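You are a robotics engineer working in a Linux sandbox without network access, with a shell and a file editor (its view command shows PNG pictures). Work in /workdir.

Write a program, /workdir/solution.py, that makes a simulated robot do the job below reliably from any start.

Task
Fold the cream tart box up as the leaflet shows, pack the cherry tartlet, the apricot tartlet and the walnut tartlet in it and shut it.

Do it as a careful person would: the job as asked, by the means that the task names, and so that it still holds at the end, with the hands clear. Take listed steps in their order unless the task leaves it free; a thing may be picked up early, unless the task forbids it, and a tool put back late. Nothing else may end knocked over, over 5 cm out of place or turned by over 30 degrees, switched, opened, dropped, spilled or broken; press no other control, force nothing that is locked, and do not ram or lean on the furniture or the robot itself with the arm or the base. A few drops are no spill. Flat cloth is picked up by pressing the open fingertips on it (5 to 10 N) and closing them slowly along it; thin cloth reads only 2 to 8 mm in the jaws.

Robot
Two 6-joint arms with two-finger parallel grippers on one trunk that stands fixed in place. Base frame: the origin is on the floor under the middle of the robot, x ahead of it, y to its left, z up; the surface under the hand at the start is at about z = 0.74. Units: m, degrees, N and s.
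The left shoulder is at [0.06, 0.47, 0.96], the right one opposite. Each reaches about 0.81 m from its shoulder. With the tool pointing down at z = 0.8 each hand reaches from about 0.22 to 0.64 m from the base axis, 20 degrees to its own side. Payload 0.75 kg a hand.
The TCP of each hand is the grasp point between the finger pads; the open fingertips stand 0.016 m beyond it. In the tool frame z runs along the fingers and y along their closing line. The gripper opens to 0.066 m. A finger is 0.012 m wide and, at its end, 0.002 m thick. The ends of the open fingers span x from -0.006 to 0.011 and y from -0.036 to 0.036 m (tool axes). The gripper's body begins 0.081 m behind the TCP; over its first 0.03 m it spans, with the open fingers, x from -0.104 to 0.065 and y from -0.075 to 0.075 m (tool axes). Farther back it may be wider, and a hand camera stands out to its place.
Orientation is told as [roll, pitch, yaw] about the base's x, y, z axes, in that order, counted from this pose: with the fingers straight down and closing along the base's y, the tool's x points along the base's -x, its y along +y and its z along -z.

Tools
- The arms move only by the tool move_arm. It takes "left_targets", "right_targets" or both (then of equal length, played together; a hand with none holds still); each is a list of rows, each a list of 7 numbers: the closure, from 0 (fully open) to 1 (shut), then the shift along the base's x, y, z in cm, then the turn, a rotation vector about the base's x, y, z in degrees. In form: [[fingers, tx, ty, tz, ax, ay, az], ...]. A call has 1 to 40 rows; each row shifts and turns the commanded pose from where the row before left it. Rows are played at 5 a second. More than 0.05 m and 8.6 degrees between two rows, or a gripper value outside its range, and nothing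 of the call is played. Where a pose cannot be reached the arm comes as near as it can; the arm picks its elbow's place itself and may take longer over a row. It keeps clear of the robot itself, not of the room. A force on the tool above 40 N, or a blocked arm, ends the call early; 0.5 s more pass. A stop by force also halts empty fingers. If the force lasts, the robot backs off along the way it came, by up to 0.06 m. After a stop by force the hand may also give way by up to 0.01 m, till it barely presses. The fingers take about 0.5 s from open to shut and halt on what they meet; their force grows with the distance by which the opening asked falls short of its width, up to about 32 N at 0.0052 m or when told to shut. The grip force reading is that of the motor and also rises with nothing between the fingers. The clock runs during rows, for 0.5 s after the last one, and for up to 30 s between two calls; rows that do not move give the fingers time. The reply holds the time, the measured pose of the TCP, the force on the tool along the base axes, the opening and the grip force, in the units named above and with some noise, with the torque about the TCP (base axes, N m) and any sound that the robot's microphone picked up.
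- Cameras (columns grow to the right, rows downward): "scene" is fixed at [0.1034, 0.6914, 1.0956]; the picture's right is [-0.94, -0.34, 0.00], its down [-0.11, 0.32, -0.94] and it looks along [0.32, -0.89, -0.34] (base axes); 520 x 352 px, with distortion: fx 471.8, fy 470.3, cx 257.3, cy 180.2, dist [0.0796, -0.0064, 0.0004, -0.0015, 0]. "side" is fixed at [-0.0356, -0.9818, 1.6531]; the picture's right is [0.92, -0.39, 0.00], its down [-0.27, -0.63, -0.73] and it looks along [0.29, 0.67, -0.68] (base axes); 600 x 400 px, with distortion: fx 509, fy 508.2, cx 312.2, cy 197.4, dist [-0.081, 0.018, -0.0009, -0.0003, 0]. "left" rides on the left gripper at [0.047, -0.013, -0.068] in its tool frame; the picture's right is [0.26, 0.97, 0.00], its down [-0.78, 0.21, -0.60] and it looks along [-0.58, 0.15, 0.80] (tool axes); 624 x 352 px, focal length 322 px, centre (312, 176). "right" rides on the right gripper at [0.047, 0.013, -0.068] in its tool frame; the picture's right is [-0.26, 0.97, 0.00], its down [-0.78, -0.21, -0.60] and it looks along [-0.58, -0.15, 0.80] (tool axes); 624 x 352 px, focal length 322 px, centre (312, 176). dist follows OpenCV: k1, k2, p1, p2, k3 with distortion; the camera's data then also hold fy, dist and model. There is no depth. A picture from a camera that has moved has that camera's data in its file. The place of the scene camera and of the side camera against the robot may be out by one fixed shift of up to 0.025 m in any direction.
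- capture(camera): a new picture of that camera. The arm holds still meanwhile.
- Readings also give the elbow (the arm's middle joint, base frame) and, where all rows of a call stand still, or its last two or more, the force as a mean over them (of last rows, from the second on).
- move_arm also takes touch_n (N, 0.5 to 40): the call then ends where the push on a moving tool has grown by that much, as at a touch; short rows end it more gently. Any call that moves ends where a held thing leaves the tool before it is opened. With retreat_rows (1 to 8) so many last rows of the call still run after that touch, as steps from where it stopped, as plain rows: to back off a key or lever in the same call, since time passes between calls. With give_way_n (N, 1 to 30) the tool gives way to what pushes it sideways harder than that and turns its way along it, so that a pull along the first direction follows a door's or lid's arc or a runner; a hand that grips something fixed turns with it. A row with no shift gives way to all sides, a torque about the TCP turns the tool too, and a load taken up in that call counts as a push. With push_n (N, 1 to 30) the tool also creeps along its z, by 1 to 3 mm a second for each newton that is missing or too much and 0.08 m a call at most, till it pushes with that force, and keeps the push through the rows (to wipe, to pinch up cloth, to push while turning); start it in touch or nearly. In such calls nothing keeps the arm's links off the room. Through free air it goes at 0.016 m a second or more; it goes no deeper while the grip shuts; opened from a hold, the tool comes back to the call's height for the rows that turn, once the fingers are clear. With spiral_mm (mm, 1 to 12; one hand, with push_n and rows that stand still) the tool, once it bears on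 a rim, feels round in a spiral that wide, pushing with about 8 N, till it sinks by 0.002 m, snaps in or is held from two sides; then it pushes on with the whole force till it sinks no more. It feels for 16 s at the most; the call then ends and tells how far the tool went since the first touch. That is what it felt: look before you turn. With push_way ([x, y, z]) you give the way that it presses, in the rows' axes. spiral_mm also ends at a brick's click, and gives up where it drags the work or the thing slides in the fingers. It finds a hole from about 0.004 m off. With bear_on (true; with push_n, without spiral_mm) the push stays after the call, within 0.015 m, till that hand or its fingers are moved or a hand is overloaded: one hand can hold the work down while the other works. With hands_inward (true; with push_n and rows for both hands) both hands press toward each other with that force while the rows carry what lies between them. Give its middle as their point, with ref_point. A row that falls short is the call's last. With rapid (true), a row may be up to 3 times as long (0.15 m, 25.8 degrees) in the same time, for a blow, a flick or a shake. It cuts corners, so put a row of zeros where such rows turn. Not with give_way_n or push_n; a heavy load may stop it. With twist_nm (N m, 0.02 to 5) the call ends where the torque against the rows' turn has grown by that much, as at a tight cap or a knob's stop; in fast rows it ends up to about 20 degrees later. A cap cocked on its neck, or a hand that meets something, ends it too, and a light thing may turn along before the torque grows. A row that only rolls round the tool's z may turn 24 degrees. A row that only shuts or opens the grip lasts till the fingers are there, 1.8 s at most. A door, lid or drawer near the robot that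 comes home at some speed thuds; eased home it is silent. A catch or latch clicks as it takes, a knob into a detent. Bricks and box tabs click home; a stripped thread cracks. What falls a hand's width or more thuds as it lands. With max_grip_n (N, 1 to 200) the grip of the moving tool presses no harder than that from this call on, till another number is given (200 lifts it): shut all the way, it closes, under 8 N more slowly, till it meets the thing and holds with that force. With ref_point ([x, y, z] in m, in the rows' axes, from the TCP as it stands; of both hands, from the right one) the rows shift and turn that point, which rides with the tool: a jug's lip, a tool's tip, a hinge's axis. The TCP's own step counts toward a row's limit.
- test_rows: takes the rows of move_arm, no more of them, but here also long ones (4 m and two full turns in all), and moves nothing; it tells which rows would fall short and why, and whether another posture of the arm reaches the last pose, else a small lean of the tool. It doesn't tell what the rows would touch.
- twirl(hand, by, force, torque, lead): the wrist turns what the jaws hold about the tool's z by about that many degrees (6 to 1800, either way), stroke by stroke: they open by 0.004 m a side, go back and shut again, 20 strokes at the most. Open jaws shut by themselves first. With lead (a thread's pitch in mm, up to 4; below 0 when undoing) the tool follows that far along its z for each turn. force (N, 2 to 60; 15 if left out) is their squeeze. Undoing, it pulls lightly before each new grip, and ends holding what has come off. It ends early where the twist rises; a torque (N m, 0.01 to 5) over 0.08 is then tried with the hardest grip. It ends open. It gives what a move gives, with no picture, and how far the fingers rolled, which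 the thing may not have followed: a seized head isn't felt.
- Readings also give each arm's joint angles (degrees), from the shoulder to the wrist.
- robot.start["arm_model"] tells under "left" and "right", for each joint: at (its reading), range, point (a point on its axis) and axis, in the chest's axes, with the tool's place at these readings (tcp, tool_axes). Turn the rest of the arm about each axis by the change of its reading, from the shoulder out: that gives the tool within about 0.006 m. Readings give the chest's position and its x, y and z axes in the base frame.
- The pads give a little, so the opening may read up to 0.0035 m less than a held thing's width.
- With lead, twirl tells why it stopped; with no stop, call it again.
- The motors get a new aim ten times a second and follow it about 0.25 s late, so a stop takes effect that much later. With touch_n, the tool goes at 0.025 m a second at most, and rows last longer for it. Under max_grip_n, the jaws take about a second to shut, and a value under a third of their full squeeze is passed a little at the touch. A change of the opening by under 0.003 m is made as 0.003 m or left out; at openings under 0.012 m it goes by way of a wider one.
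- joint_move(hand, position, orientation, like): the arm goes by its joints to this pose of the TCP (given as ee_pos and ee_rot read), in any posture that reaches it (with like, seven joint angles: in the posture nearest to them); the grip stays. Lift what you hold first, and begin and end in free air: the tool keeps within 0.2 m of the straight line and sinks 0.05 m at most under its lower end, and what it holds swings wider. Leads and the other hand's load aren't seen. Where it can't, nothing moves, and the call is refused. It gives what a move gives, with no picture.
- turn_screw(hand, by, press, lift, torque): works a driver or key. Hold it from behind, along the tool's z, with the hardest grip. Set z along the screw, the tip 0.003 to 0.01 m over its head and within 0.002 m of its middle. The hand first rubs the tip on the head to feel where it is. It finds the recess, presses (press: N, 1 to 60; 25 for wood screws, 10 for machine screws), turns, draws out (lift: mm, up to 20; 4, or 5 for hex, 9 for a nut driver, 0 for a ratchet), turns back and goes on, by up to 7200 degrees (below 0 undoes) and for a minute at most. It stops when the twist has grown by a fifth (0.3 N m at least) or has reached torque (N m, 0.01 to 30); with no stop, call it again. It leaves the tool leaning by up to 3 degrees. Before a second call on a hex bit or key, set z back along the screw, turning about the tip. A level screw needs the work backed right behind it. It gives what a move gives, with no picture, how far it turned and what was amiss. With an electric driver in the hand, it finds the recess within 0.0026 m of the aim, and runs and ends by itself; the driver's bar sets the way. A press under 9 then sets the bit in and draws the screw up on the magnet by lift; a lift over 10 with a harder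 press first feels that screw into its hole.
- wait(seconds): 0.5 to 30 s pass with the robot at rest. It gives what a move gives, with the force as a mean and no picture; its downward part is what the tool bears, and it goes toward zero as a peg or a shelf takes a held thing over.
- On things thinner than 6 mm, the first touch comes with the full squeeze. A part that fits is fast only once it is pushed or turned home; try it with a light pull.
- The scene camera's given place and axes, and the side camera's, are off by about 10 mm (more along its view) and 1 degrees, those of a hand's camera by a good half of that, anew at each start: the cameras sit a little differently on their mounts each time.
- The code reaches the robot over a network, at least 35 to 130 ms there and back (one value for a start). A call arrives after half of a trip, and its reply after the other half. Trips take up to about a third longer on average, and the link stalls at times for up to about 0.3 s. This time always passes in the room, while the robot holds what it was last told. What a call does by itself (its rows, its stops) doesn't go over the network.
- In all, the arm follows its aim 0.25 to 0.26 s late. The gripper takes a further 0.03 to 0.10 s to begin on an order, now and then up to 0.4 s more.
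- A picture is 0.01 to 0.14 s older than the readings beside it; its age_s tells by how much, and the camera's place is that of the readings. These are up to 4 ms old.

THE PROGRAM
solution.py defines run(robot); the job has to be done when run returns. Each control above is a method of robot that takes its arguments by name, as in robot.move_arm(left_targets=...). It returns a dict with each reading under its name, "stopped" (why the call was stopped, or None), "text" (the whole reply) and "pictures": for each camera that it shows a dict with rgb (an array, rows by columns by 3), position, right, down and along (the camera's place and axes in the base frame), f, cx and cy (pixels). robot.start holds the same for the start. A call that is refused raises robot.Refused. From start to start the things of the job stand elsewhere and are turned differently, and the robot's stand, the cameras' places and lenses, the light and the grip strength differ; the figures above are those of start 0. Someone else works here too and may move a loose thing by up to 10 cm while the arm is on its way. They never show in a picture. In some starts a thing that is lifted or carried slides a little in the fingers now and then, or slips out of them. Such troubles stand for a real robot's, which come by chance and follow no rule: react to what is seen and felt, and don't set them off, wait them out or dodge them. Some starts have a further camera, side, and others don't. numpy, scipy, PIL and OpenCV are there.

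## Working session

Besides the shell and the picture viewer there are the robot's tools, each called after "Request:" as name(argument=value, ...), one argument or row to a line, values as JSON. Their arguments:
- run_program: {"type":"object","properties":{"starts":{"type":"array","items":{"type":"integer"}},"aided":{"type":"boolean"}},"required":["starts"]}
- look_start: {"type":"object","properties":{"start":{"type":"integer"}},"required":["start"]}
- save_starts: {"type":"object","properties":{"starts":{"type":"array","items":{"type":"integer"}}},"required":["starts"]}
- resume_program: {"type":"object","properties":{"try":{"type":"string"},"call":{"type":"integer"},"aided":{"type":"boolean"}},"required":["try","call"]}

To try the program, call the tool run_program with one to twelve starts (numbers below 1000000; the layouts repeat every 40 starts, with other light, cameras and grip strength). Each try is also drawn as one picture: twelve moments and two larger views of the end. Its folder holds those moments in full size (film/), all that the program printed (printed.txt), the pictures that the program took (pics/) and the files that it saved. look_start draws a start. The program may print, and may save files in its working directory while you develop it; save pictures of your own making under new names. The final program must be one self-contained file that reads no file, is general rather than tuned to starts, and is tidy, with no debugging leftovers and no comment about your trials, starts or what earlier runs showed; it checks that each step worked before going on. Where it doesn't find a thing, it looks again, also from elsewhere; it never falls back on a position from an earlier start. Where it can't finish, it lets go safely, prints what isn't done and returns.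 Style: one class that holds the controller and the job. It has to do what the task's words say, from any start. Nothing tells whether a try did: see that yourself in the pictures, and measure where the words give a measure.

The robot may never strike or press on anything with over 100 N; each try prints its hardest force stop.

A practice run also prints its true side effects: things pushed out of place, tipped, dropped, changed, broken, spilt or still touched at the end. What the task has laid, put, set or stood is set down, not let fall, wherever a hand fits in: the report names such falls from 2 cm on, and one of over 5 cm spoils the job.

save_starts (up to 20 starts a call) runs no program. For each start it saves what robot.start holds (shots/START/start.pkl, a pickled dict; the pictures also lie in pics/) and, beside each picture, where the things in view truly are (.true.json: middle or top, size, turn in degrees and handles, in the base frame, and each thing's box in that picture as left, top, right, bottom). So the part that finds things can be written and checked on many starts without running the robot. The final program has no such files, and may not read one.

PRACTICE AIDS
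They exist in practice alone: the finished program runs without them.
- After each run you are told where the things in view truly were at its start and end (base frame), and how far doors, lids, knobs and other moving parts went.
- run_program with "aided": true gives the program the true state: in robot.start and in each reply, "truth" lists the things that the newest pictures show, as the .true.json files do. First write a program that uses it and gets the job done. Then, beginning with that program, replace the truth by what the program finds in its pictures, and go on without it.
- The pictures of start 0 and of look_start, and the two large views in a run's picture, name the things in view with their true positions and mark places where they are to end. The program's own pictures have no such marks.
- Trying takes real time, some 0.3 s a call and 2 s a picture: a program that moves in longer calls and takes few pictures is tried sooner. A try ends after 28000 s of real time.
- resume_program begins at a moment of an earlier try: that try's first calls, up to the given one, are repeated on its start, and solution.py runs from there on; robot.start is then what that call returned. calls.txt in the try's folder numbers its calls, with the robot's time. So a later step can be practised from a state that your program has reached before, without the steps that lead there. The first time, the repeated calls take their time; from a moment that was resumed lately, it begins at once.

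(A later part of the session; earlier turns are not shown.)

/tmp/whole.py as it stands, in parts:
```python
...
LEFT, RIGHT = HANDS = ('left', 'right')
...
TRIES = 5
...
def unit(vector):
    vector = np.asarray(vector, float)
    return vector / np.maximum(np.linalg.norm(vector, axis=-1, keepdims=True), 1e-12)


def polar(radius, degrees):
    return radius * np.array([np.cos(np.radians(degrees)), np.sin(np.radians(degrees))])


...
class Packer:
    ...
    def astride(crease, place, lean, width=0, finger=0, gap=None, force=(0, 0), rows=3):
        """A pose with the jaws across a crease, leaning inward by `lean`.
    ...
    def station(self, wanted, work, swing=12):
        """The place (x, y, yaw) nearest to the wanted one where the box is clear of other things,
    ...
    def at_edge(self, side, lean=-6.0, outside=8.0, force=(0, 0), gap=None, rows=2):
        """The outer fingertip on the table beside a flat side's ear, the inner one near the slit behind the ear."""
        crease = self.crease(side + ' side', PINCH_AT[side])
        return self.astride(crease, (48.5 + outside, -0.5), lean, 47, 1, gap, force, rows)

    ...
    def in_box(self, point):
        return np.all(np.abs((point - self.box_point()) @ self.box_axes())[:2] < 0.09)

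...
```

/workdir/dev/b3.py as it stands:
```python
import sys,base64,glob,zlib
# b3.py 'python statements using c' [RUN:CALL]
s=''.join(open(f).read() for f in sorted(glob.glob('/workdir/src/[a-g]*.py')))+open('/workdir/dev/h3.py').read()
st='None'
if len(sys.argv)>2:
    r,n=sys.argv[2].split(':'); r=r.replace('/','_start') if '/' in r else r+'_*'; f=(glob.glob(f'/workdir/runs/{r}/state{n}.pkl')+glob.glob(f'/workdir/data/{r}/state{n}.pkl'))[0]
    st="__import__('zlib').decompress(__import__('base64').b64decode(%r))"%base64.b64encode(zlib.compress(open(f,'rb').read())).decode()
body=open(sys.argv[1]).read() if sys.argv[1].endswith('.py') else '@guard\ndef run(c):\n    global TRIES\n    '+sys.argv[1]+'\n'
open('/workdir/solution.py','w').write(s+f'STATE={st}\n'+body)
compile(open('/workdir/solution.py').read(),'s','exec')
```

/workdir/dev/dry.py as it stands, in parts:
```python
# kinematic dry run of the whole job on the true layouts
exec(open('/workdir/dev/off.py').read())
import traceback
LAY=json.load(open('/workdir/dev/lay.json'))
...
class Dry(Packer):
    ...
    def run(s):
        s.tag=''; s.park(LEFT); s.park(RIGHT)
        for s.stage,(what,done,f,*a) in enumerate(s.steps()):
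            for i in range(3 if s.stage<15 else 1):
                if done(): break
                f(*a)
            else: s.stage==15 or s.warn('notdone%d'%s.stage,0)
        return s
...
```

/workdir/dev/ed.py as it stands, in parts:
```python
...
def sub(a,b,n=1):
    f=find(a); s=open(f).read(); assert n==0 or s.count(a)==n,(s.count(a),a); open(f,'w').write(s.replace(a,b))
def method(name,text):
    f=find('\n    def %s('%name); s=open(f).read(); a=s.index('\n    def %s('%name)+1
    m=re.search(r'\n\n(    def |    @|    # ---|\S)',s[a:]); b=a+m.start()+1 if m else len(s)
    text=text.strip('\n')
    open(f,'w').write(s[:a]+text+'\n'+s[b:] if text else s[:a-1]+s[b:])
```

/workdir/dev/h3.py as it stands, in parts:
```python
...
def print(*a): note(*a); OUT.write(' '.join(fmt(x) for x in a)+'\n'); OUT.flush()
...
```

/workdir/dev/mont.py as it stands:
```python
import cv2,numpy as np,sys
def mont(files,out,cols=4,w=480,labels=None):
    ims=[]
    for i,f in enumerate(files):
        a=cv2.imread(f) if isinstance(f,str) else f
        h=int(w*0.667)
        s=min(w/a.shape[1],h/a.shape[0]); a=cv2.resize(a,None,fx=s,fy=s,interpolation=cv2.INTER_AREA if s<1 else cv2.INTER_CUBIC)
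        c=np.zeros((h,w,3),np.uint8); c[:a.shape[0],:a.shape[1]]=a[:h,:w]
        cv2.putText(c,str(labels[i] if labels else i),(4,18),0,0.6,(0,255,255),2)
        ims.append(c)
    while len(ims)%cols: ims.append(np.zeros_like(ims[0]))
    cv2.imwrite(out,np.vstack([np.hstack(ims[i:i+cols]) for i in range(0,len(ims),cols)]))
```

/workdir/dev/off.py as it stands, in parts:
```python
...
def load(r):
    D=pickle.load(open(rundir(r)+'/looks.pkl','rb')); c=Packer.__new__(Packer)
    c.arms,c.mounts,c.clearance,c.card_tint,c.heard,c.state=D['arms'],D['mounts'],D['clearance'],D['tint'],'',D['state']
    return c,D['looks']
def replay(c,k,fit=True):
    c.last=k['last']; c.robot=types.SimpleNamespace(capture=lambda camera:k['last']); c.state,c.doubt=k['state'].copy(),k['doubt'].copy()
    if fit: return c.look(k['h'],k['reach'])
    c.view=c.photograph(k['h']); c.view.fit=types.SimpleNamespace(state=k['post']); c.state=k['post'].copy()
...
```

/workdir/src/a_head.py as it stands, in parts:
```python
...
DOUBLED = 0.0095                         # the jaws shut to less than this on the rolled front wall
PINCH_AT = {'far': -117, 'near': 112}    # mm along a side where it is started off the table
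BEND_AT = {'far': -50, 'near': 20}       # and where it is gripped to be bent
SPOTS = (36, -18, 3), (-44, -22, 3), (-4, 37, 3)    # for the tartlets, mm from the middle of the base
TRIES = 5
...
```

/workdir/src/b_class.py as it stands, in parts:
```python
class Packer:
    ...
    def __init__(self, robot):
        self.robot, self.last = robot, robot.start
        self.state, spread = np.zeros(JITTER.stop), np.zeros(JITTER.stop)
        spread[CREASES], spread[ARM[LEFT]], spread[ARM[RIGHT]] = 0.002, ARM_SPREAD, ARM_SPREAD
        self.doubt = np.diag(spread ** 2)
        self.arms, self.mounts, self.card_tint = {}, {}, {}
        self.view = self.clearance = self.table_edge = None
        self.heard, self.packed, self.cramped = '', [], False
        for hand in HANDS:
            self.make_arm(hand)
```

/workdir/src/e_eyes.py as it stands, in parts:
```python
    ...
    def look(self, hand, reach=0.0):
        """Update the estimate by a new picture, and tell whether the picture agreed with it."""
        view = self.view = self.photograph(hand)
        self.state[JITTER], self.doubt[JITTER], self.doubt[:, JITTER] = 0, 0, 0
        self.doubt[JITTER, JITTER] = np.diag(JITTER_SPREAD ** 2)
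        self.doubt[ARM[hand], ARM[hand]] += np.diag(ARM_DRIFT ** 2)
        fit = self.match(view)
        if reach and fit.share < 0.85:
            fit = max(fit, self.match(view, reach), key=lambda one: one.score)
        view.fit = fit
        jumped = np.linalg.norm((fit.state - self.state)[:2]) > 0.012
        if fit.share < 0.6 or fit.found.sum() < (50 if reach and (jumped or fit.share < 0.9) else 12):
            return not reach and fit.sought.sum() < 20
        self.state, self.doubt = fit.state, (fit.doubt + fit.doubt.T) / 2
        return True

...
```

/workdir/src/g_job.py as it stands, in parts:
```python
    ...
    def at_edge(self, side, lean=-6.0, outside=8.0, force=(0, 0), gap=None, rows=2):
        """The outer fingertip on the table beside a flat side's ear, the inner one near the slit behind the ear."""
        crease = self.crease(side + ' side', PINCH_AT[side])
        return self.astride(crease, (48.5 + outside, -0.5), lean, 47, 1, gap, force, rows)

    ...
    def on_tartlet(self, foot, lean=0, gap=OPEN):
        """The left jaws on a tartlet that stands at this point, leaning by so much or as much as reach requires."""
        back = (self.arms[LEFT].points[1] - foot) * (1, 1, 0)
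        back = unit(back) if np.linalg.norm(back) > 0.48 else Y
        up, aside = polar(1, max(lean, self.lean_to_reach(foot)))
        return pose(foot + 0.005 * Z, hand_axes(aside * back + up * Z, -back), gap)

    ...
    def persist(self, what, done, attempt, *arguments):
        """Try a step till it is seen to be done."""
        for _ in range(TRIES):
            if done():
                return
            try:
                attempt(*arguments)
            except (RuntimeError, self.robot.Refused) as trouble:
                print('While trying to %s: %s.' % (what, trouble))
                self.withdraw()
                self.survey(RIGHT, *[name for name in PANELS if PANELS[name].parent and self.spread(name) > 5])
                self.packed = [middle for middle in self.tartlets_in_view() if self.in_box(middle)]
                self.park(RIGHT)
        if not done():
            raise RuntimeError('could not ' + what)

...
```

```bash
cd /workdir && cat dev/off.py && cat > dev/an12.py <<'E'
exec(open('/workdir/dev/off.py').read())
rng=np.random.default_rng(0); out=[]
for r in sys.argv[1:]:
    c,K=load(r)
    for k in K:
        if k['reach'] or k['n']<17: continue
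        replay(c,k); f=c.view.fit; row='%d %s %d/%d |'%(k['n'],k['h'][0],f.found.sum(),f.sought.sum())
        if f.sought.sum()<10: continue
        for d in (0.03,0.05,0.07,0.1):
            k2=dict(k,state=k['state'].copy()); k2['state'][:2]+=polar(d,rng.uniform(0,360)); ok=replay(c,k2); f=c.view.fit
            row+='  %s%.2f/%d j%.0f e%.0f'%('*' if ok else '',f.share,f.sought.sum(),1e3*np.linalg.norm((f.state-k2['state'])[:2]),1e3*np.linalg.norm((f.state-k['post'])[:2]))
        print(row,flush=True)
E
timeout 560 python3 dev/an12.py 073/3 | awk '$1>100'
```

```text
import pickle,types,numpy as np,glob,json,time,sys
src=''.join(open(f).read() for f in sorted(glob.glob('/workdir/src/*.py')))
open('/tmp/whole.py','w').write(src); exec(compile(src,'/tmp/whole.py','exec'))
np.set_printoptions(suppress=True,linewidth=200,precision=3)
def packer(n=8):
    st=pickle.load(open(f'/workdir/shots/{n}/start.pkl','rb'))
    return Packer(types.SimpleNamespace(start=st,capture=lambda camera:st))
def draw(c,view,rgb,state,k=2):
    im=cv2.resize((255*(rgb[...,::-1]/255.)**0.8).astype(np.uint8),None,fx=k,fy=k,interpolation=cv2.INTER_CUBIC)
    m=cv2.resize(np.isnan(view.cream).astype(np.uint8),None,fx=k,fy=k,interpolation=cv2.INTER_NEAREST)>0; im[m]=im[m]*0.7+(50,0,0)
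    e=c.outline(view,state,np.ones(15,bool))
    if e.count:
        o,f=c.find_steps(view.cream,e,np.maximum(0.0015*e.scale,2))
        for p,n,ok in zip(e.pixel,e.normal,f>0.12):
            a=(p+0.5)*k-0.5; cv2.line(im,tuple(int(v) for v in a*16),tuple(int(v) for v in (a+2*k*n)*16),(0,200,0) if ok else (0,0,255),1,cv2.LINE_AA,4)
    return im
sys.path.insert(0,'/workdir/dev')
from mont import mont
SH=['fw','wt','iw','bw','lid','fl','fs','ffe','fbe','fwg','ns','nfe','nbe','nwg']
def rundir(r): return (glob.glob(f'/workdir/runs/{r.replace("/","_start")}')+glob.glob(f'/workdir/data/{r.replace("/","_start")}'))[0]
def load(r):
    D=pickle.load(open(rundir(r)+'/looks.pkl','rb')); c=Packer.__new__(Packer)
    c.arms,c.mounts,c.clearance,c.card_tint,c.heard,c.state=D['arms'],D['mounts'],D['clearance'],D['tint'],'',D['state']
    return c,D['looks']
def replay(c,k,fit=True):
    c.last=k['last']; c.robot=types.SimpleNamespace(capture=lambda camera:k['last']); c.state,c.doubt=k['state'].copy(),k['doubt'].copy()
    if fit: return c.look(k['h'],k['reach'])
    c.view=c.photograph(k['h']); c.view.fit=types.SimpleNamespace(state=k['post']); c.state=k['post'].copy()
def tile(ims,cols,w):
    ims=[cv2.resize(a,(w,w*a.shape[0]//a.shape[1]),interpolation=cv2.INTER_AREA) for a in ims]
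    while len(ims)%cols: ims.append(0*ims[0])
    cv2.imwrite('/workdir/v/a.png',np.vstack([np.hstack(ims[i:i+cols]) for i in range(0,len(ims),cols)]))
110 r 74/78 |  *0.95/78 j20 e2  0.20/75 j8 e54  0.14/78 j12 e78  *0.07/15 j3 e90
120 r 56/59 |  *0.71/62 j11 e18  0.03/39 j1 e51  0.00/34 j0 e72  0.02/88 j12 e104
129 r 70/75 |  *0.92/75 j23 e1  *0.95/75 j44 e2  0.04/77 j8 e82  0.22/64 j18 e116
139 l 80/96 |  *0.71/79 j9 e22  0.08/77 j3 e49  0.13/78 j3 e70  0.04/212 j1 e100
144 r 66/77 |  0.02/156 j1 e31  0.54/81 j6 e45  0.00/65 j0 e68  0.00/98 j0 e102
152 r 60/60 |  0.54/52 j9 e22  0.36/72 j18 e43  0.43/53 j25 e62  0.22/67 j29 e98
163 l 47/63 |  0.00/69 j11 e25  0.01/83 j0 e49  *0.00/7 j0 e71  0.01/72 j0 e99
169 r 57/57 |  0.03/64 j0 e30  0.00/43 j0 e50  0.06/66 j0 e70  0.03/69 j0 e100
177 r 55/65 |  *0.84/64 j31 e1  0.30/63 j23 e26  0.01/75 j5 e65  0.24/72 j21 e87
189 r 71/71 |  0.20/80 j0 e31  0.06/70 j0 e51  0.02/43 j0 e72  0.00/37 j1 e100
194 l 47/79 |  0.59/79 j20 e1  0.10/60 j2 e53  0.09/54 j9 e77  0.12/116 j7 e116
203 r 68/70 |  0.00/68 j0 e29  0.12/73 j4 e52  0.05/81 j0 e70  0.03/74 j1 e100
208 l 49/80 |  *0.61/80 j39 e1  0.14/66 j14 e51  0.22/122 j17 e93  0.23/127 j28 e98
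221 l 70/91 |  0.18/85 j12 e18  0.11/99 j4 e51  0.06/100 j1 e72  0.03/80 j0 e100
233 r 66/68 |  0.23/60 j9 e23  0.19/85 j4 e49  0.02/59 j0 e72  0.01/153 j0 e103
239 l 81/90 |  *0.62/88 j15 e19  0.32/72 j5 e47  0.05/64 j1 e70  0.03/247 j0 e99
263 l 132/168 |  0.13/179 j0 e30  0.19/126 j3 e51  0.12/119 j1 e70  0.04/237 j0 e100
271 l 25/25 |  0.41/22 j14 e15  *0.69/35 j5 e49  *0.00/0 j0 e69  *0.20/15 j4 e99
276 r 103/113 |  *0.91/113 j29 e2  0.26/119 j33 e20  0.15/96 j6 e75  0.12/138 j10 e103
283 l 30/30 |  *0.81/27 j19 e25  0.21/33 j5 e48  0.19/95 j19 e76  0.00/26 j0 e103
293 r 114/129 |  0.49/125 j0 e30  0.40/121 j1 e49  0.03/90 j0 e70  0.11/73 j0 e100
303 r 117/163 |  0.45/196 j4 e27  0.23/151 j0 e50  0.03/109 j3 e71  0.00/98 j1 e100
313 r 126/141 |  0.24/129 j4 e26  0.12/99 j1 e50  0.04/72 j0 e71  0.14/44 j0 e100
```

```bash
cd /workdir && cp -r src old/s073 && cat dev/ed.py && diff <(cat old/s071/*.py | grep -n -A14 'def side_station') <(cat src/*.py | grep -n -A14 'def side_station'); python3 -c "
import json;L=json.load(open('dev/lay.json'))
for k,v in L.items(): print(k,[round(x,3) for x in v['box']],end=' | ')"
```

```text
import re,glob
def find(a):
    fs=[f for f in glob.glob('/workdir/src/*.py') if a in open(f).read()]
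    assert len(fs)==1,(fs,a); return fs[0]
def sub(a,b,n=1):
    f=find(a); s=open(f).read(); assert n==0 or s.count(a)==n,(s.count(a),a); open(f,'w').write(s.replace(a,b))
def method(name,text):
    f=find('\n    def %s('%name); s=open(f).read(); a=s.index('\n    def %s('%name)+1
    m=re.search(r'\n\n(    def |    @|    # ---|\S)',s[a:]); b=a+m.start()+1 if m else len(s)
    text=text.strip('\n')
    open(f,'w').write(s[:a]+text+'\n'+s[b:] if text else s[:a-1]+s[b:])
1,15c1,15
< 972:    def side_station(self, side):
< 973-        work = [(RIGHT, self.at_edge(side, outside=outside)) for outside in (8, -6)]
< 974-        work.append((RIGHT, self.astride(self.crease(side + ' side', BEND_AT[side]), (57, 0), -8, 66, 1)))
< 975-        if side == 'near':
< 976-            return self.station((0.405, -0.23, -10), work)
< 977-        middle = np.array([0.48, -0.31]) - (self.at_edge(side).tip - self.box_point())[:2]
< 978-        return self.station((*middle, np.degrees(self.state[2])), work, swing=0)
< 979-
< 980-    def pinch_up(self, side):
< 981-        """Start a side off the table: one fingertip presses into the slit, the other squeezes the ear's edge,
< 982-        and the hand rolls over the first."""
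< 983-        def rolled(lean, press, gap=0, rows=2):
< 984-            return self.astride(crease, (1.5 + outside, 1.0), lean, 45, -1, gap, (0, -press), rows)
< 985-
< 986-        self.come_down(RIGHT, self.aim(RIGHT, lambda: self.at_edge(side), 0.04 * Z))
---
> 1006:    def side_station(self, side):
> 1007-        work = [(RIGHT, self.at_edge(side, lean, outside)) for lean, outside in ((-6, 8), (10, -6), (24, -9), (37, -15))]
> 1008-        work.append((RIGHT, self.astride(self.crease(side + ' side', BEND_AT[side]), (57, 0), -8, 66, 1)))
> 1009-        if side == 'near':
> 1010-            return self.station((0.405, -0.23, -10), work)
> 1011-        work += [(RIGHT, self.astride(self.crease('far side', BEND_AT[side]), polar(33, 88 + lean), lean, 3))
> 1012-                 for lean in (10, 22, 34, 47)]
> 1013-        yaw = np.clip(np.degrees(self.state[2]), -16, -4)
> 1014-        return self.station((*(0.48, -0.3) - polar(0.176, yaw - 42), yaw), work)
> 1015-
> 1016-    def pinch_up(self, side):
> 1017-        """Start a side off the table: one fingertip presses into the slit, the other squeezes the ear's edge,
> 1018-        and the hand rolls over the first."""
> 1019-        def rolled(lean, press, gap=0, rows=2):
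> 1020-            return self.astride(crease, (1.5 + outside, 1.0), lean, 45, -1, gap, (0, -press), rows)
0 [0.328, -0.128, -25.769] | 1 [0.404, -0.075, -2.971] | 2 [0.457, -0.129, -28.154] | 3 [0.431, -0.095, 15.169] | 4 [0.335, -0.226, 1.975] | 5 [0.371, -0.01, 2.378] | 6 [0.347, -0.028, -2.37] | 7 [0.366, -0.06, 8.13] | 8 [0.391, -0.061, -10.535] | 9 [0.328, -0.179, 6.144] | 10 [0.294, -0.063, 13.557] | 11 [0.36, -0.056, 19.122] | 12 [0.355, -0.055, -3.564] | 13 [0.334, -0.039, -6.733] | 14 [0.452, -0.236, 1.586] | 15 [0.47, -0.164, -12.902] | 16 [0.354, -0.139, 3.761] | 17 [0.416, -0.072, -13.988] | 18 [0.344, -0.158, -5.926] | 19 [0.338, -0.055, -16.813] | 20 [0.331, -0.157, -12.357] | 21 [0.355, -0.15, 7.125] | 22 [0.463, -0.11, -1.586] | 23 [0.34, -0.067, -10.923] | 24 [0.346, -0.061, 13.604] | 25 [0.317, -0.168, -1.189] | 26 [0.327, -0.161, -3.355] | 27 [0.469, -0.057, -0.198] | 28 [0.358, -0.039, -15.81] | 29 [0.366, -0.125, -5.926] | 30 [0.39, -0.19, -0.0] | 31 [0.357, -0.037, 16.244] | 32 [0.417, -0.155, -11.155] | 33 [0.332, -0.11, 10.571] | 34 [0.293, -0.166, -1.185] | 35 [0.395, -0.072, 9.917] | 36 [0.399, -0.137, -9.917] | 37 [0.343, -0.172, -9.56] | 38 [0.34, -0.15, -4.747] | 39 [0.352, -0.115, -13.988] | 
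```

```bash
cd /workdir && cat > dev/e47.py <<'E'
from ed import *
sub("""        yaw = np.clip(np.degrees(self.state[2]), -16, -4)
        return self.station((*(0.48, -0.3) - polar(0.176, yaw - 42), yaw), work)""","""        yaw = np.degrees(self.state[2])
        return self.station((*(0.48, -0.3) - polar(0.176, yaw - 42), yaw), work, swing=0)""")
sub("""        if fit.share < 0.6 or fit.found.sum()""","""        lenient = not reach and (self.retrying or any(arm.closure > 0.9 for arm in self.arms.values()))
        if fit.share < (0.4 if lenient else 0.6) or fit.found.sum()""")
sub("self.heard, self.packed, self.cramped = '', [], False","self.heard, self.packed, self.cramped, self.retrying = '', [], False, False")
sub("""        for _ in range(TRIES):
            if done():
                return
""","""        for number in range(TRIES):
            if done():
                return
            self.retrying = number > 0
""")
sub("""        back = unit(back) if np.linalg.norm(back) > 0.48 else Y
""","""        if np.linalg.norm(back) < 0.48:
            back = Y if self.in_box(foot) else np.r_[polar(1, np.interp(foot[0], (0.23, 0.31), (25, 90))), 0]
        back = unit(back)
""")
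E
PYTHONPATH=dev python3 dev/e47.py && (python3 dev/dry.py $(seq 0 19) p > /tmp/d1.txt & python3 dev/dry.py $(seq 20 39) p > /tmp/d2.txt; wait; cat /tmp/d1.txt /tmp/d2.txt | sed -E 's/ [1-9][0-9]?:[-0-9,]+//g')
```

```text
0 0:395,-230,-10 | 
1 0:355,-176,-3 0:405,-230,-10 | 
2 0:420,-144,-28 0:405,-230,-10 | roll_fron/lobst=-4
3 0:353,-191,15 0:405,-230,-10 | fold_side.pinch_up/rj5=7 fold_side.pinch_up/rjump=50 fold_side.bend_side/rjump=38
4 0:265,-177,2 0:395,-260,-6 | fold_side.bring_box/rkeep=9 fold_side.bend_side/sweep=-4 fold_side.bend_side/rkeep=4 fold_on_l.roll_in/rj46=168
5 0:344,-188,2 0:395,-230,-10 | fold_side.pinch_up/rjump=27
6 0:344,-177,-2 0:395,-230,-6 | fold_side.bend_side/sweep=1 fold_side.bend_side/rkeep=4
7 0:344,-182,8 0:405,-230,-10 | fold_side.pinch_up/rjump=34 fold_side.bend_side/rjump=27
8 0:373,-160,-11 0:405,-230,-10 | 
9 0:395,-230,-6 | fold_side.pinch_up/rjump=29 fold_side.bend_side/sweep=-4 fold_side.bend_side/rkeep=4 roll_fron/lobst=-2
10 0:315,-156,14 0:395,-230,-6 | fold_side.pinch_up/rjump=34 fold_side.bend_side/rjump=27 fold_side.bend_side/sweep=-4 fold_side.bend_side/rkeep=4
11 0:338,-172,19 0:405,-230,-10 | fold_side.pinch_up/rj5=7 fold_side.pinch_up/rjump=49 fold_side.bend_side/rjump=39 pack_tart.come_down/lkeep=21 pack_tart/lkeep=45
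12 0:357,-174,-4 0:395,-230,-6 | fold_side.bend_side/rkeep=4
13 0:334,-168,-7 0:395,-230,-6 | fold_side.bend_side/sweep=-4 fold_side.bend_side/rkeep=4
14 0:396,-246,2 0:405,-240,-10 | fold_side.pinch_up/rjump=43 fold_side.pinch_up/rj5=9 fold_side.bend_side/rjump=33 crease_wa/lobst=-2 roll_fron.bring_box/sweep=-2 raise_lid.take_fron/sweep=5 fold_on_l.roll_in/rj46=170 shut_lid/ljump=26
15 0:379,-156,-13 0:435,-230,-14 | start_fro/lobst=-5 roll_fron/lobst=-14
16 0:342,-181,4 0:395,-230,-6 | fold_side.pinch_up/rjump=28 fold_side.bend_side/rkeep=4 roll_fron/lobst=4
17 0:382,-154,-14 0:405,-230,-10 | 
18 0:395,-230,-6 | fold_side.bend_side/sweep=6 fold_side.bend_side/rkeep=4 crease_wa/lobst=4 roll_fron/lobst=-1
19 0:339,-149,-17 0:405,-230,-6 | 
276 2236
20 0:395,-230,-6 | fold_side.bend_side/sweep=4 fold_side.bend_side/rkeep=4 roll_fron/lobst=-23
21 0:336,-179,7 0:395,-230,-10 | fold_side.pinch_up/rjump=31 roll_fron/lobst=-5
22 0:353,-179,-2 0:405,-230,-10 | 
23 0:334,-160,-11 0:395,-230,-6 | fold_side.bend_side/rkeep=4
24 0:355,-196,14 0:405,-230,-10 | fold_side.pinch_up/rj5=7 fold_side.pinch_up/rjump=50 fold_side.bend_side/rjump=37 pack_tart.come_down/lkeep=8 pack_tart/lkeep=32
25 0:342,-180,-1 0:395,-230,-6 | fold_side.bend_side/sweep=-4 fold_side.bend_side/rkeep=4
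26 0:395,-230,-6 | fold_side.bend_side/sweep=-4 fold_side.bend_side/rkeep=4 roll_fron/lobst=-4 pack_tart.come_down/lkeep=9 pack_tart/lkeep=33
27 0:350,-182,0 0:405,-230,-10 | 
28 0:356,-151,-16 0:405,-230,-10 | 
29 0:362,-169,-6 0:395,-230,-10 | roll_fron/lobst=-21
30 0:349,-192,0 0:405,-230,-10 | fold_side.pinch_up/rjump=26
31 0:351,-184,16 0:405,-230,-10 | fold_side.pinch_up/rj5=7 fold_side.pinch_up/rjump=48 fold_side.bend_side/rjump=38
32 0:374,-159,-11 0:405,-230,-10 | 
33 0:340,-178,11 0:395,-230,-10 | fold_side.pinch_up/rjump=36 fold_side.bend_side/rjump=29
34 0:342,-180,-1 0:395,-230,-6 | fold_side.bend_side/sweep=-4 fold_side.bend_side/rkeep=4 roll_fron/lobst=-16
35 0:351,-187,10 0:405,-230,-10 | fold_side.pinch_up/rjump=38 fold_side.bend_side/rjump=30
36 0:371,-161,-10 0:405,-230,-10 | 
37 0:395,-230,-6 | fold_side.bend_side/rkeep=4 start_fro/lobst=-6 roll_fron/lobst=-4
38 0:339,-172,-5 0:395,-230,-6 | fold_side.bend_side/sweep=-2 fold_side.bend_side/rkeep=4 roll_fron/lobst=3 pack_tart.come_down/lkeep=19 pack_tart/lkeep=43
39 0:352,-154,-14 0:395,-230,-10 | 
276 2208
```

```bash
cd /workdir && cat > dev/e48.py <<'E'
from ed import *
sub("""PINCH_AT = {'far': -117, 'near': 112}    # mm along a side where it is started off the table
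BEND_AT = {'far': -50, 'near': 20}       # and where it is gripped to be bent
""","""PINCH_AT, BEND_AT = 112, 22              # mm along a side where it is started off the table, and gripped to be bent
""")
sub("PINCH_AT[side]","PINCH_AT",0); sub("BEND_AT[side]","BEND_AT",0)
method('side_station','''
    def side_station(self, side):
        crease = self.crease(side + ' side', BEND_AT)
        work = [(RIGHT, self.at_edge(side, lean, outside)) for lean, outside in ((-6, 8), (10, -6), (24, -9), (37, -15))]
        work += [(RIGHT, self.astride(crease, polar(33, 88 + lean), lean, 3)) for lean in (10, 22, 34, 47)]
        work += [(RIGHT, self.astride(crease, (57, 0), -8, 66, 1))]
        if side == 'near':
            return self.station((0.405, -0.23, -10), work)
        return self.station((0.34, -0.245, np.degrees(self.state[2])), work, swing=0)
''')
E
PYTHONPATH=dev python3 dev/e48.py && sed -i 's/for s.stage,(what,done,f,\*a) in enumerate(s.steps()):/for s.stage,(what,done,f,*a) in enumerate(s.steps()):\n            if s.stage>=int(os.environ.get("UPTO",99)): break/; s/^import traceback/import traceback,os/' dev/dry.py && (UPTO=2 python3 dev/dry.py $(seq 0 19) p > /tmp/d1.txt & UPTO=2 python3 dev/dry.py $(seq 20 39) p > /tmp/d2.txt; wait; cat /tmp/d1.txt /tmp/d2.txt | sed -E 's/ [1-9][0-9]?:[-0-9,]+//g; s/fold_side.//g')
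```

```text
0 0:330,-245,-26 0:395,-230,-10 | 
1 0:340,-245,-3 0:405,-230,-10 | 
2 0:340,-245,-28 0:405,-230,-10 | 
3 0:340,-245,15 0:405,-230,-10 | bend_side/rjump=31
4 0:340,-245,2 0:395,-260,-6 | bend_side/sweep=-4 bend_side/rkeep=4
5 0:340,-245,2 0:395,-230,-10 | 
6 0:340,-245,-2 0:395,-230,-6 | bend_side/sweep=1 bend_side/rkeep=4
7 0:340,-245,8 0:405,-230,-10 | 
8 0:340,-245,-11 0:405,-230,-10 | 
9 0:340,-245,6 0:395,-230,-6 | bend_side/sweep=-4 bend_side/rkeep=4
10 0:330,-245,14 0:395,-230,-6 | bend_side/rjump=29 bend_side/sweep=-4 bend_side/rkeep=4
11 0:340,-245,19 0:405,-230,-10 | bend_side/rjump=36
12 0:340,-245,-4 0:395,-230,-6 | bend_side/rkeep=4
13 0:320,-245,-7 0:395,-230,-6 | bend_side/sweep=-4 bend_side/rkeep=4
14 0:340,-245,2 0:405,-240,-10 | 
15 0:340,-245,-13 0:435,-230,-14 | 
16 0:340,-245,4 0:395,-230,-6 | bend_side/rkeep=4
17 0:340,-245,-14 0:405,-230,-10 | 
18 0:330,-245,-6 0:395,-230,-6 | bend_side/sweep=6 bend_side/rkeep=4
19 0:330,-245,-17 0:405,-230,-6 | 
47 348
20 0:320,-245,-12 0:395,-230,-6 | bend_side/sweep=4 bend_side/rkeep=4
21 0:340,-245,7 0:395,-230,-10 | 
22 0:340,-245,-2 0:405,-230,-10 | 
23 0:330,-245,-11 0:395,-230,-6 | bend_side/rkeep=4
24 0:340,-245,14 0:405,-230,-10 | bend_side/rjump=30
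25 0:330,-245,-1 0:395,-230,-6 | bend_side/sweep=-4 bend_side/rkeep=4
26 0:330,-245,-3 0:395,-230,-6 | bend_side/sweep=-4 bend_side/rkeep=4
27 0:340,-245,0 0:405,-230,-10 | 
28 0:340,-245,-16 0:405,-230,-10 | 
29 0:340,-245,-6 0:395,-230,-10 | 
30 0:340,-245,0 0:405,-230,-10 | 
31 0:340,-245,16 0:405,-230,-10 | bend_side/rjump=33
32 0:340,-245,-11 0:405,-230,-10 | 
33 0:340,-245,11 0:395,-230,-10 | bend_side/rjump=27
34 0:330,-245,-1 0:395,-230,-6 | bend_side/sweep=-4 bend_side/rkeep=4
35 0:340,-245,10 0:405,-230,-10 | bend_side/rjump=26
36 0:340,-245,-10 0:405,-230,-10 | 
37 0:330,-245,-10 0:395,-230,-6 | bend_side/rkeep=4
38 0:330,-245,-5 0:395,-230,-6 | bend_side/sweep=-2 bend_side/rkeep=4
39 0:340,-245,-14 0:395,-230,-10 | 
47 333
```

```bash
cd /workdir && python3 dev/b3.py 'TRIES=3; c.job()' && tail -8 solution.py
```

```text
        except Exception: print(traceback.format_exc()[-700:])
        c.save()
    return run
STATE=None
@guard
def run(c):
    global TRIES
    TRIES=3; c.job()
```

Request:
run_program(
  starts=[11,14,4,2],
  aided=true,
)

```text
start 11: the program ran to its end; ended at 898 s after 330 calls; force stops 0; side effects: none; picture: runs/074_start11/film.png
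truly, at the start (base frame, m): cream tart box middle [0.36, -0.056, 0.741], turned -161.0 degrees; cherry tartlet middle [0.227, 0.238, 0.754], turned -28.0 degrees; cream tart box inside top [0.361, -0.058, 0.743], turned -161.0 degrees; apricot tartlet middle [0.268, 0.309, 0.754], turned 12.0 degrees; walnut tartlet middle [0.31, 0.379, 0.754], turned 52.0 degrees; cream tart box front wall middle [0.322, 0.054, 0.741], turned to -0.0 degrees (shut 90.0, open 0.0); cream tart box right front ear middle [0.206, 0.014, 0.741], turned to -0.0 degrees (shut 90.0, open 0.0); cream tart box right side middle [0.245, -0.097, 0.741], turned to 0.0 degrees (shut 90.0, open 0.0); cream tart box wall top middle [0.313, 0.081, 0.741], turned to -0.0 degrees (shut 90.0, open 0.0); black baking tray middle [0.268, 0.309, 0.746], turned -28.0 degrees; cream tart box inner wall middle [0.304, 0.107, 0.741], turned to -0.0 degrees (shut 90.0, open 0.0); cream tart box left front ear middle [0.438, 0.095, 0.741], turned to -0.0 degrees (shut 90.0, open 0.0); cream tart box back wall middle [0.399, -0.167, 0.741], turned to -0.0 degrees (shut 90.0, open 0.0); cream tart box left side middle [0.476, -0.016, 0.741], turned to 0.0 degrees (shut 90.0, open 0.0); cream tart box right back ear middle [0.283, -0.206, 0.741], turned to 0.0 degrees (shut 90.0, open 0.0); cream tart box left back ear middle [0.514, -0.126, 0.741], turned to 0.0 degrees (shut 90.0, open 0.0)
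truly, at the end (base frame, m): cream tart box middle [0.341, -0.055, 0.741], turned -178.0 degrees; cherry tartlet middle [0.334, -0.018, 0.752], turned 67.0 degrees; cream tart box inside top [0.341, -0.057, 0.743], turned -178.0 degrees; apricot tartlet middle [0.377, -0.068, 0.752], turned 75.0 degrees; walnut tartlet middle [0.3, -0.077, 0.752], turned 80.0 degrees; cream tart box wall top middle [0.338, 0.033, 0.792], turned to 83.3 degrees (shut 90.0, open 0.0); cream tart box front wall middle [0.338, 0.037, 0.767], turned to 89.5 degrees (shut 90.0, open 0.0); cream tart box inner wall middle [0.338, 0.03, 0.768], turned to 95.8 degrees (shut 90.0, open 0.0); cream tart box lid flap middle [0.338, 0.026, 0.764], turned to 86.6 degrees (shut 90.0, open 0.0); cream tart box left front ear middle [0.406, 0.036, 0.767], turned to 89.6 degrees (shut 90.0, open 0.0); cream tart box right front ear middle [0.269, 0.031, 0.767], turned to 89.6 degrees (shut 90.0, open 0.0); cream tart box lid middle [0.341, -0.061, 0.788], turned to 93.4 degrees (shut 90.0, open 0.0); cream tart box right back ear middle [0.275, -0.145, 0.767], turned to 91.1 degrees (shut 90.0, open 0.0); cream tart box left lid wing middle [0.435, -0.055, 0.769], turned to 87.9 degrees (shut 90.0, open 0.0); cream tart box back wall middle [0.344, -0.147, 0.767], turned to 88.8 degrees (shut 90.0, open 0.0); cream tart box left side middle [0.439, -0.051, 0.767], turned to 89.6 degrees (shut 90.0, open 0.0)
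truly, parts that move: cream tart box front wall turns from 90 (shut) to 0 (open) degrees: -0 at the start, -3 to 90.6 on the way, 89.5 at the end; cream tart box right front ear turns from 90 (shut) to 0 (open) degrees: -0 at the start, -1.4 to 146.3 on the way, 89.6 at the end; cream tart box right side turns from 90 (shut) to 0 (open) degrees: 0 at the start, 0 to 135.4 on the way, 89.6 at the end; cream tart box wall top turns from 90 (shut) to 0 (open) degrees: -0 at the start, -1.2 to 98.4 on the way, 83.3 at the end; cream tart box inner wall turns from 90 (shut) to 0 (open) degrees: -0 at the start, -0.8 to 109.3 on the way, 95.8 at the end; cream tart box left front ear turns from 90 (shut) to 0 (open) degrees: -0 at the start, -9.1 to 147.2 on the way, 89.6 at the end; cream tart box back wall turns from 90 (shut) to 0 (open) degrees: -0 at the start, -1.2 to 90.5 on the way, 88.8 at the end; cream tart box left side turns from 90 (shut) to 0 (open) degrees: 0 at the start, 0 to 134.9 on the way, 89.6 at the end

start 14: the program ran to its end; ended at 974 s after 373 calls; force stops 0; side effects: none; picture: runs/074_start14/film.png
truly, at the start (base frame, m): cream tart box middle [0.452, -0.236, 0.741], turned -179.0 degrees; cherry tartlet middle [0.476, 0.182, 0.754], turned 159.0 degrees; cream tart box inside top [0.452, -0.237, 0.743], turned -179.0 degrees; apricot tartlet middle [0.443, 0.107, 0.754], turned -161.0 degrees; walnut tartlet middle [0.41, 0.032, 0.754], turned -121.0 degrees; black baking tray middle [0.443, 0.107, 0.746], turned 159.0 degrees; cream tart box right side middle [0.329, -0.239, 0.741], turned to 0.0 degrees (shut 90.0, open 0.0); cream tart box right front ear middle [0.326, -0.121, 0.741], turned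 to -0.0 degrees (shut 90.0, open 0.0); cream tart box front wall middle [0.449, -0.119, 0.741], turned to -0.0 degrees (shut 90.0, open 0.0); cream tart box wall top middle [0.448, -0.091, 0.741], turned to -0.0 degrees (shut 90.0, open 0.0); cream tart box inner wall middle [0.447, -0.063, 0.741], turned to 0.0 degrees (shut 90.0, open 0.0); cream tart box right back ear middle [0.332, -0.355, 0.741], turned to 0.0 degrees (shut 90.0, open 0.0); cream tart box back wall middle [0.455, -0.352, 0.741], turned to -0.0 degrees (shut 90.0, open 0.0); cream tart box left side middle [0.574, -0.233, 0.741], turned to 0.0 degrees (shut 90.0, open 0.0); cream tart box left front ear middle [0.571, -0.115, 0.741], turned to -0.0 degrees (shut 90.0, open 0.0); cream tart box left back ear middle [0.577, -0.349, 0.741], turned to 0.0 degrees (shut 90.0, open 0.0)
truly, at the end (base frame, m): cream tart box middle [0.312, -0.113, 0.741], turned -172.0 degrees; cherry tartlet middle [0.273, -0.136, 0.752], turned 123.0 degrees; cream tart box inside top [0.312, -0.114, 0.743], turned -172.0 degrees; apricot tartlet middle [0.306, -0.072, 0.752], turned 176.0 degrees; walnut tartlet middle [0.349, -0.122, 0.752], turned -134.0 degrees; cream tart box wall top middle [0.3, -0.025, 0.792], turned to 83.7 degrees (shut 90.0, open 0.0); cream tart box front wall middle [0.299, -0.022, 0.767], turned to 89.5 degrees (shut 90.0, open 0.0); cream tart box inner wall middle [0.3, -0.029, 0.768], turned to 95.4 degrees (shut 90.0, open 0.0); cream tart box lid flap middle [0.301, -0.033, 0.764], turned to 86.0 degrees (shut 90.0, open 0.0); cream tart box left front ear middle [0.367, -0.016, 0.767], turned to 89.6 degrees (shut 90.0, open 0.0); cream tart box right front ear middle [0.232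, -0.034, 0.767], turned to 89.6 degrees (shut 90.0, open 0.0); cream tart box back wall middle [0.324, -0.204, 0.767], turned to 88.3 degrees (shut 90.0, open 0.0); cream tart box right back ear middle [0.255, -0.209, 0.767], turned to 90.0 degrees (shut 90.0, open 0.0); cream tart box lid middle [0.313, -0.119, 0.788], turned to 93.9 degrees (shut 90.0, open 0.0); cream tart box left back ear middle [0.393, -0.19, 0.767], turned to 90.0 degrees (shut 90.0, open 0.0); cream tart box left lid wing middle [0.405, -0.104, 0.769], turned to 87.9 degrees (shut 90.0, open 0.0)
truly, parts that move: cream tart box right side turns from 90 (shut) to 0 (open) degrees: 0 at the start, 0 to 135.5 on the way, 89.6 at the end; cream tart box right front ear turns from 90 (shut) to 0 (open) degrees: -0 at the start, -1.5 to 147.3 on the way, 89.6 at the end; cream tart box front wall turns from 90 (shut) to 0 (open) degrees: -0 at the start, -4.1 to 90.5 on the way, 89.5 at the end; cream tart box wall top turns from 90 (shut) to 0 (open) degrees: -0 at the start, -0.1 to 97.5 on the way, 83.7 at the end; cream tart box inner wall turns from 90 (shut) to 0 (open) degrees: 0 at the start, 0 to 109 on the way, 95.4 at the end; cream tart box right back ear turns from 90 (shut) to 0 (open) degrees: 0 at the start, -1.6 to 146.6 on the way, 90 at the end; cream tart box back wall turns from 90 (shut) to 0 (open) degrees: -0 at the start, -1.5 to 90.5 on the way, 88.3 at the end; cream tart box left side turns from 90 (shut) to 0 (open) degrees: 0 at the start, 0 to 135 on the way, 89.6 at the end

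start 4: the program ran to its end; ended at 989 s after 382 calls; force stops 0; side effects: none; picture: runs/074_start4/film.png
truly, at the start (base frame, m): cream tart box middle [0.335, -0.226, 0.741], turned -178.0 degrees; cherry tartlet middle [0.405, 0.057, 0.754], turned -30.0 degrees; cream tart box inside top [0.335, -0.228, 0.743], turned -178.0 degrees; apricot tartlet middle [0.449, 0.126, 0.754], turned 10.0 degrees; walnut tartlet middle [0.493, 0.196, 0.754], turned 50.0 degrees; black baking tray middle [0.449, 0.126, 0.746], turned -30.0 degrees; cream tart box inner wall middle [0.329, -0.053, 0.741], turned to 0.0 degrees (shut 90.0, open 0.0); cream tart box front wall middle [0.331, -0.109, 0.741], turned to -0.0 degrees (shut 90.0, open 0.0); cream tart box wall top middle [0.33, -0.081, 0.741], turned to -0.0 degrees (shut 90.0, open 0.0); cream tart box right front ear middle [0.208, -0.113, 0.741], turned to -0.0 degrees (shut 90.0, open 0.0); cream tart box right side middle [0.212, -0.23, 0.741], turned to 0.0 degrees (shut 90.0, open 0.0); cream tart box left front ear middle [0.453, -0.105, 0.741], turned to -0.0 degrees (shut 90.0, open 0.0); cream tart box left side middle [0.457, -0.222, 0.741], turned to 0.0 degrees (shut 90.0, open 0.0); cream tart box back wall middle [0.339, -0.343, 0.741], turned to -0.0 degrees (shut 90.0, open 0.0); cream tart box right back ear middle [0.216, -0.346, 0.741], turned to 0.0 degrees (shut 90.0, open 0.0); cream tart box left back ear middle [0.461, -0.338, 0.741], turned to 0.0 degrees (shut 90.0, open 0.0)
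truly, at the end (base frame, m): cream tart box middle [0.321, -0.123, 0.741], turned -171.0 degrees; cherry tartlet middle [0.361, -0.133, 0.752], turned -42.0 degrees; cream tart box inside top [0.321, -0.125, 0.743], turned -171.0 degrees; apricot tartlet middle [0.312, -0.085, 0.752], turned -13.0 degrees; walnut tartlet middle [0.285, -0.15, 0.752], turned 13.0 degrees; cream tart box wall top middle [0.308, -0.035, 0.792], turned to 82.2 degrees (shut 90.0, open 0.0); cream tart box front wall middle [0.307, -0.032, 0.767], turned to 89.5 degrees (shut 90.0, open 0.0); cream tart box inner wall middle [0.308, -0.039, 0.768], turned to 96.9 degrees (shut 90.0, open 0.0); cream tart box lid flap middle [0.309, -0.043, 0.764], turned to 86.1 degrees (shut 90.0, open 0.0); cream tart box left front ear middle [0.375, -0.025, 0.767], turned to 89.6 degrees (shut 90.0, open 0.0); cream tart box back wall middle [0.335, -0.214, 0.767], turned to 88.4 degrees (shut 90.0, open 0.0); cream tart box lid middle [0.322, -0.129, 0.788], turned to 93.8 degrees (shut 90.0, open 0.0); cream tart box left back ear middle [0.403, -0.199, 0.767], turned to 90.7 degrees (shut 90.0, open 0.0); cream tart box left lid wing middle [0.414, -0.113, 0.769], turned to 87.9 degrees (shut 90.0, open 0.0); cream tart box left side middle [0.417, -0.108, 0.767], turned to 89.6 degrees (shut 90.0, open 0.0); black baking tray middle [0.449, 0.126, 0.746], turned -30.0 degrees
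truly, parts that move: cream tart box inner wall turns from 90 (shut) to 0 (open) degrees: 0 at the start, 0 to 108.9 on the way, 96.9 at the end; cream tart box front wall turns from 90 (shut) to 0 (open) degrees: -0 at the start, -1.7 to 91.1 on the way, 89.5 at the end; cream tart box wall top turns from 90 (shut) to 0 (open) degrees: -0 at the start, -0.1 to 97.4 on the way, 82.2 at the end; cream tart box right front ear turns from 90 (shut) to 0 (open) degrees: -0 at the start, -0.8 to 147.2 on the way, 89.6 at the end; cream tart box right side turns from 90 (shut) to 0 (open) degrees: 0 at the start, 0 to 134.8 on the way, 89.6 at the end; cream tart box left front ear turns from 90 (shut) to 0 (open) degrees: -0 at the start, -4.5 to 146.6 on the way, 89.6 at the end; cream tart box left side turns from 90 (shut) to 0 (open) degrees: 0 at the start, 0 to 135.4 on the way, 89.6 at the end; cream tart box back wall turns from 90 (shut) to 0 (open) degrees: -0 at the start, -0.9 to 90.5 on the way, 88.4 at the end

start 2: the program ran to its end; ended at 166 s after 86 calls; force stops 0; side effects: none; picture: runs/074_start2/film.png
truly, at the start (base frame, m): cream tart box middle [0.457, -0.129, 0.741], turned 152.0 degrees; cherry tartlet middle [0.397, 0.121, 0.754], turned 10.0 degrees; cream tart box inside top [0.456, -0.13, 0.743], turned 152.0 degrees; apricot tartlet middle [0.386, 0.202, 0.754], turned 50.0 degrees; walnut tartlet middle [0.376, 0.284, 0.754], turned 90.0 degrees; black baking tray middle [0.386, 0.202, 0.746], turned 10.0 degrees; cream tart box right front ear middle [0.404, 0.032, 0.741], turned to -0.0 degrees (shut 90.0, open 0.0); cream tart box right back ear middle [0.294, -0.174, 0.741], turned to 0.0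 degrees (shut 90.0, open 0.0); cream tart box right side middle [0.349, -0.071, 0.741], turned to 0.0 degrees (shut 90.0, open 0.0); cream tart box back wall middle [0.402, -0.232, 0.741], turned to -0.0 degrees (shut 90.0, open 0.0); cream tart box right lid wing middle [0.249, -0.28, 0.741], turned to 0.0 degrees (shut 90.0, open 0.0); cream tart box inner wall middle [0.539, 0.024, 0.741], turned to -0.0 degrees (shut 90.0, open 0.0); cream tart box lid middle [0.349, -0.33, 0.741], turned to 0.0 degrees (shut 90.0, open 0.0); cream tart box wall top middle [0.526, -0.001, 0.741], turned to -0.0 degrees (shut 90.0, open 0.0); cream tart box front wall middle [0.512, -0.026, 0.741], turned to -0.0 degrees (shut 90.0, open 0.0); cream tart box left back ear middle [0.51, -0.289, 0.741], turned to 0.0 degrees (shut 90.0, open 0.0)
truly, at the end (base frame, m): cream tart box middle [0.322, -0.223, 0.742], turned 155.0 degrees; cherry tartlet middle [0.397, 0.121, 0.754], turned 10.0 degrees; cream tart box inside top [0.321, -0.225, 0.743], turned 155.0 degrees; apricot tartlet middle [0.386, 0.202, 0.754], turned 50.0 degrees; walnut tartlet middle [0.376, 0.284, 0.754], turned 90.0 degrees; cream tart box back wall middle [0.272, -0.329, 0.742], turned to -0.0 degrees (shut 90.0, open 0.0); black baking tray middle [0.386, 0.202, 0.746], turned 10.0 degrees; cream tart box left back ear middle [0.383, -0.381, 0.742], turned to 0.0 degrees (shut 90.0, open 0.0); cream tart box left side middle [0.433, -0.276, 0.742], turned to -0.0 degrees (shut 90.0, open 0.0); cream tart box right side middle [0.211, -0.171, 0.742], turned to 0.1 degrees (shut 90.0, open 0.0); cream tart box lid middle [0.225, -0.43, 0.741], turned to 0.0 degrees (shut 90.0, open 0.0); cream tart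 box front wall middle [0.372, -0.118, 0.742], turned to 0.0 degrees (shut 90.0, open 0.0); cream tart box left lid wing middle [0.325, -0.481, 0.742], turned to 0.0 degrees (shut 90.0, open 0.0); cream tart box right lid wing middle [0.121, -0.385, 0.742], turned to 0.0 degrees (shut 90.0, open 0.0); cream tart box wall top middle [0.384, -0.092, 0.742], turned to 0.1 degrees (shut 90.0, open 0.0); cream tart box left front ear middle [0.483, -0.169, 0.742], turned to 0.0 degrees (shut 90.0, open 0.0)
truly, parts that move: cream tart box right front ear turns from 90 (shut) to 0 (open) degrees: -0 at the start, -0 to 0.2 on the way, 0.1 at the end; cream tart box right back ear turns from 90 (shut) to 0 (open) degrees: 0 at the start, 0 to 0.1 on the way, 0 at the end; cream tart box right side turns from 90 (shut) to 0 (open) degrees: 0 at the start, 0 to 0.1 on the way, 0.1 at the end; cream tart box back wall turns from 90 (shut) to 0 (open) degrees: -0 at the start, -0 to -0 on the way, -0 at the end; cream tart box right lid wing turns from 90 (shut) to 0 (open) degrees: 0 at the start, 0 to 0 on the way, 0 at the end; cream tart box inner wall turns from 90 (shut) to 0 (open) degrees: -0 at the start, -0 to -0 on the way, -0 at the end; cream tart box lid turns from 90 (shut) to 0 (open) degrees: 0 at the start, 0 to 0 on the way, 0 at the end; cream tart box wall top turns from 90 (shut) to 0 (open) degrees: -0 at the start, -0 to 0.1 on the way, 0.1 at the end
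```

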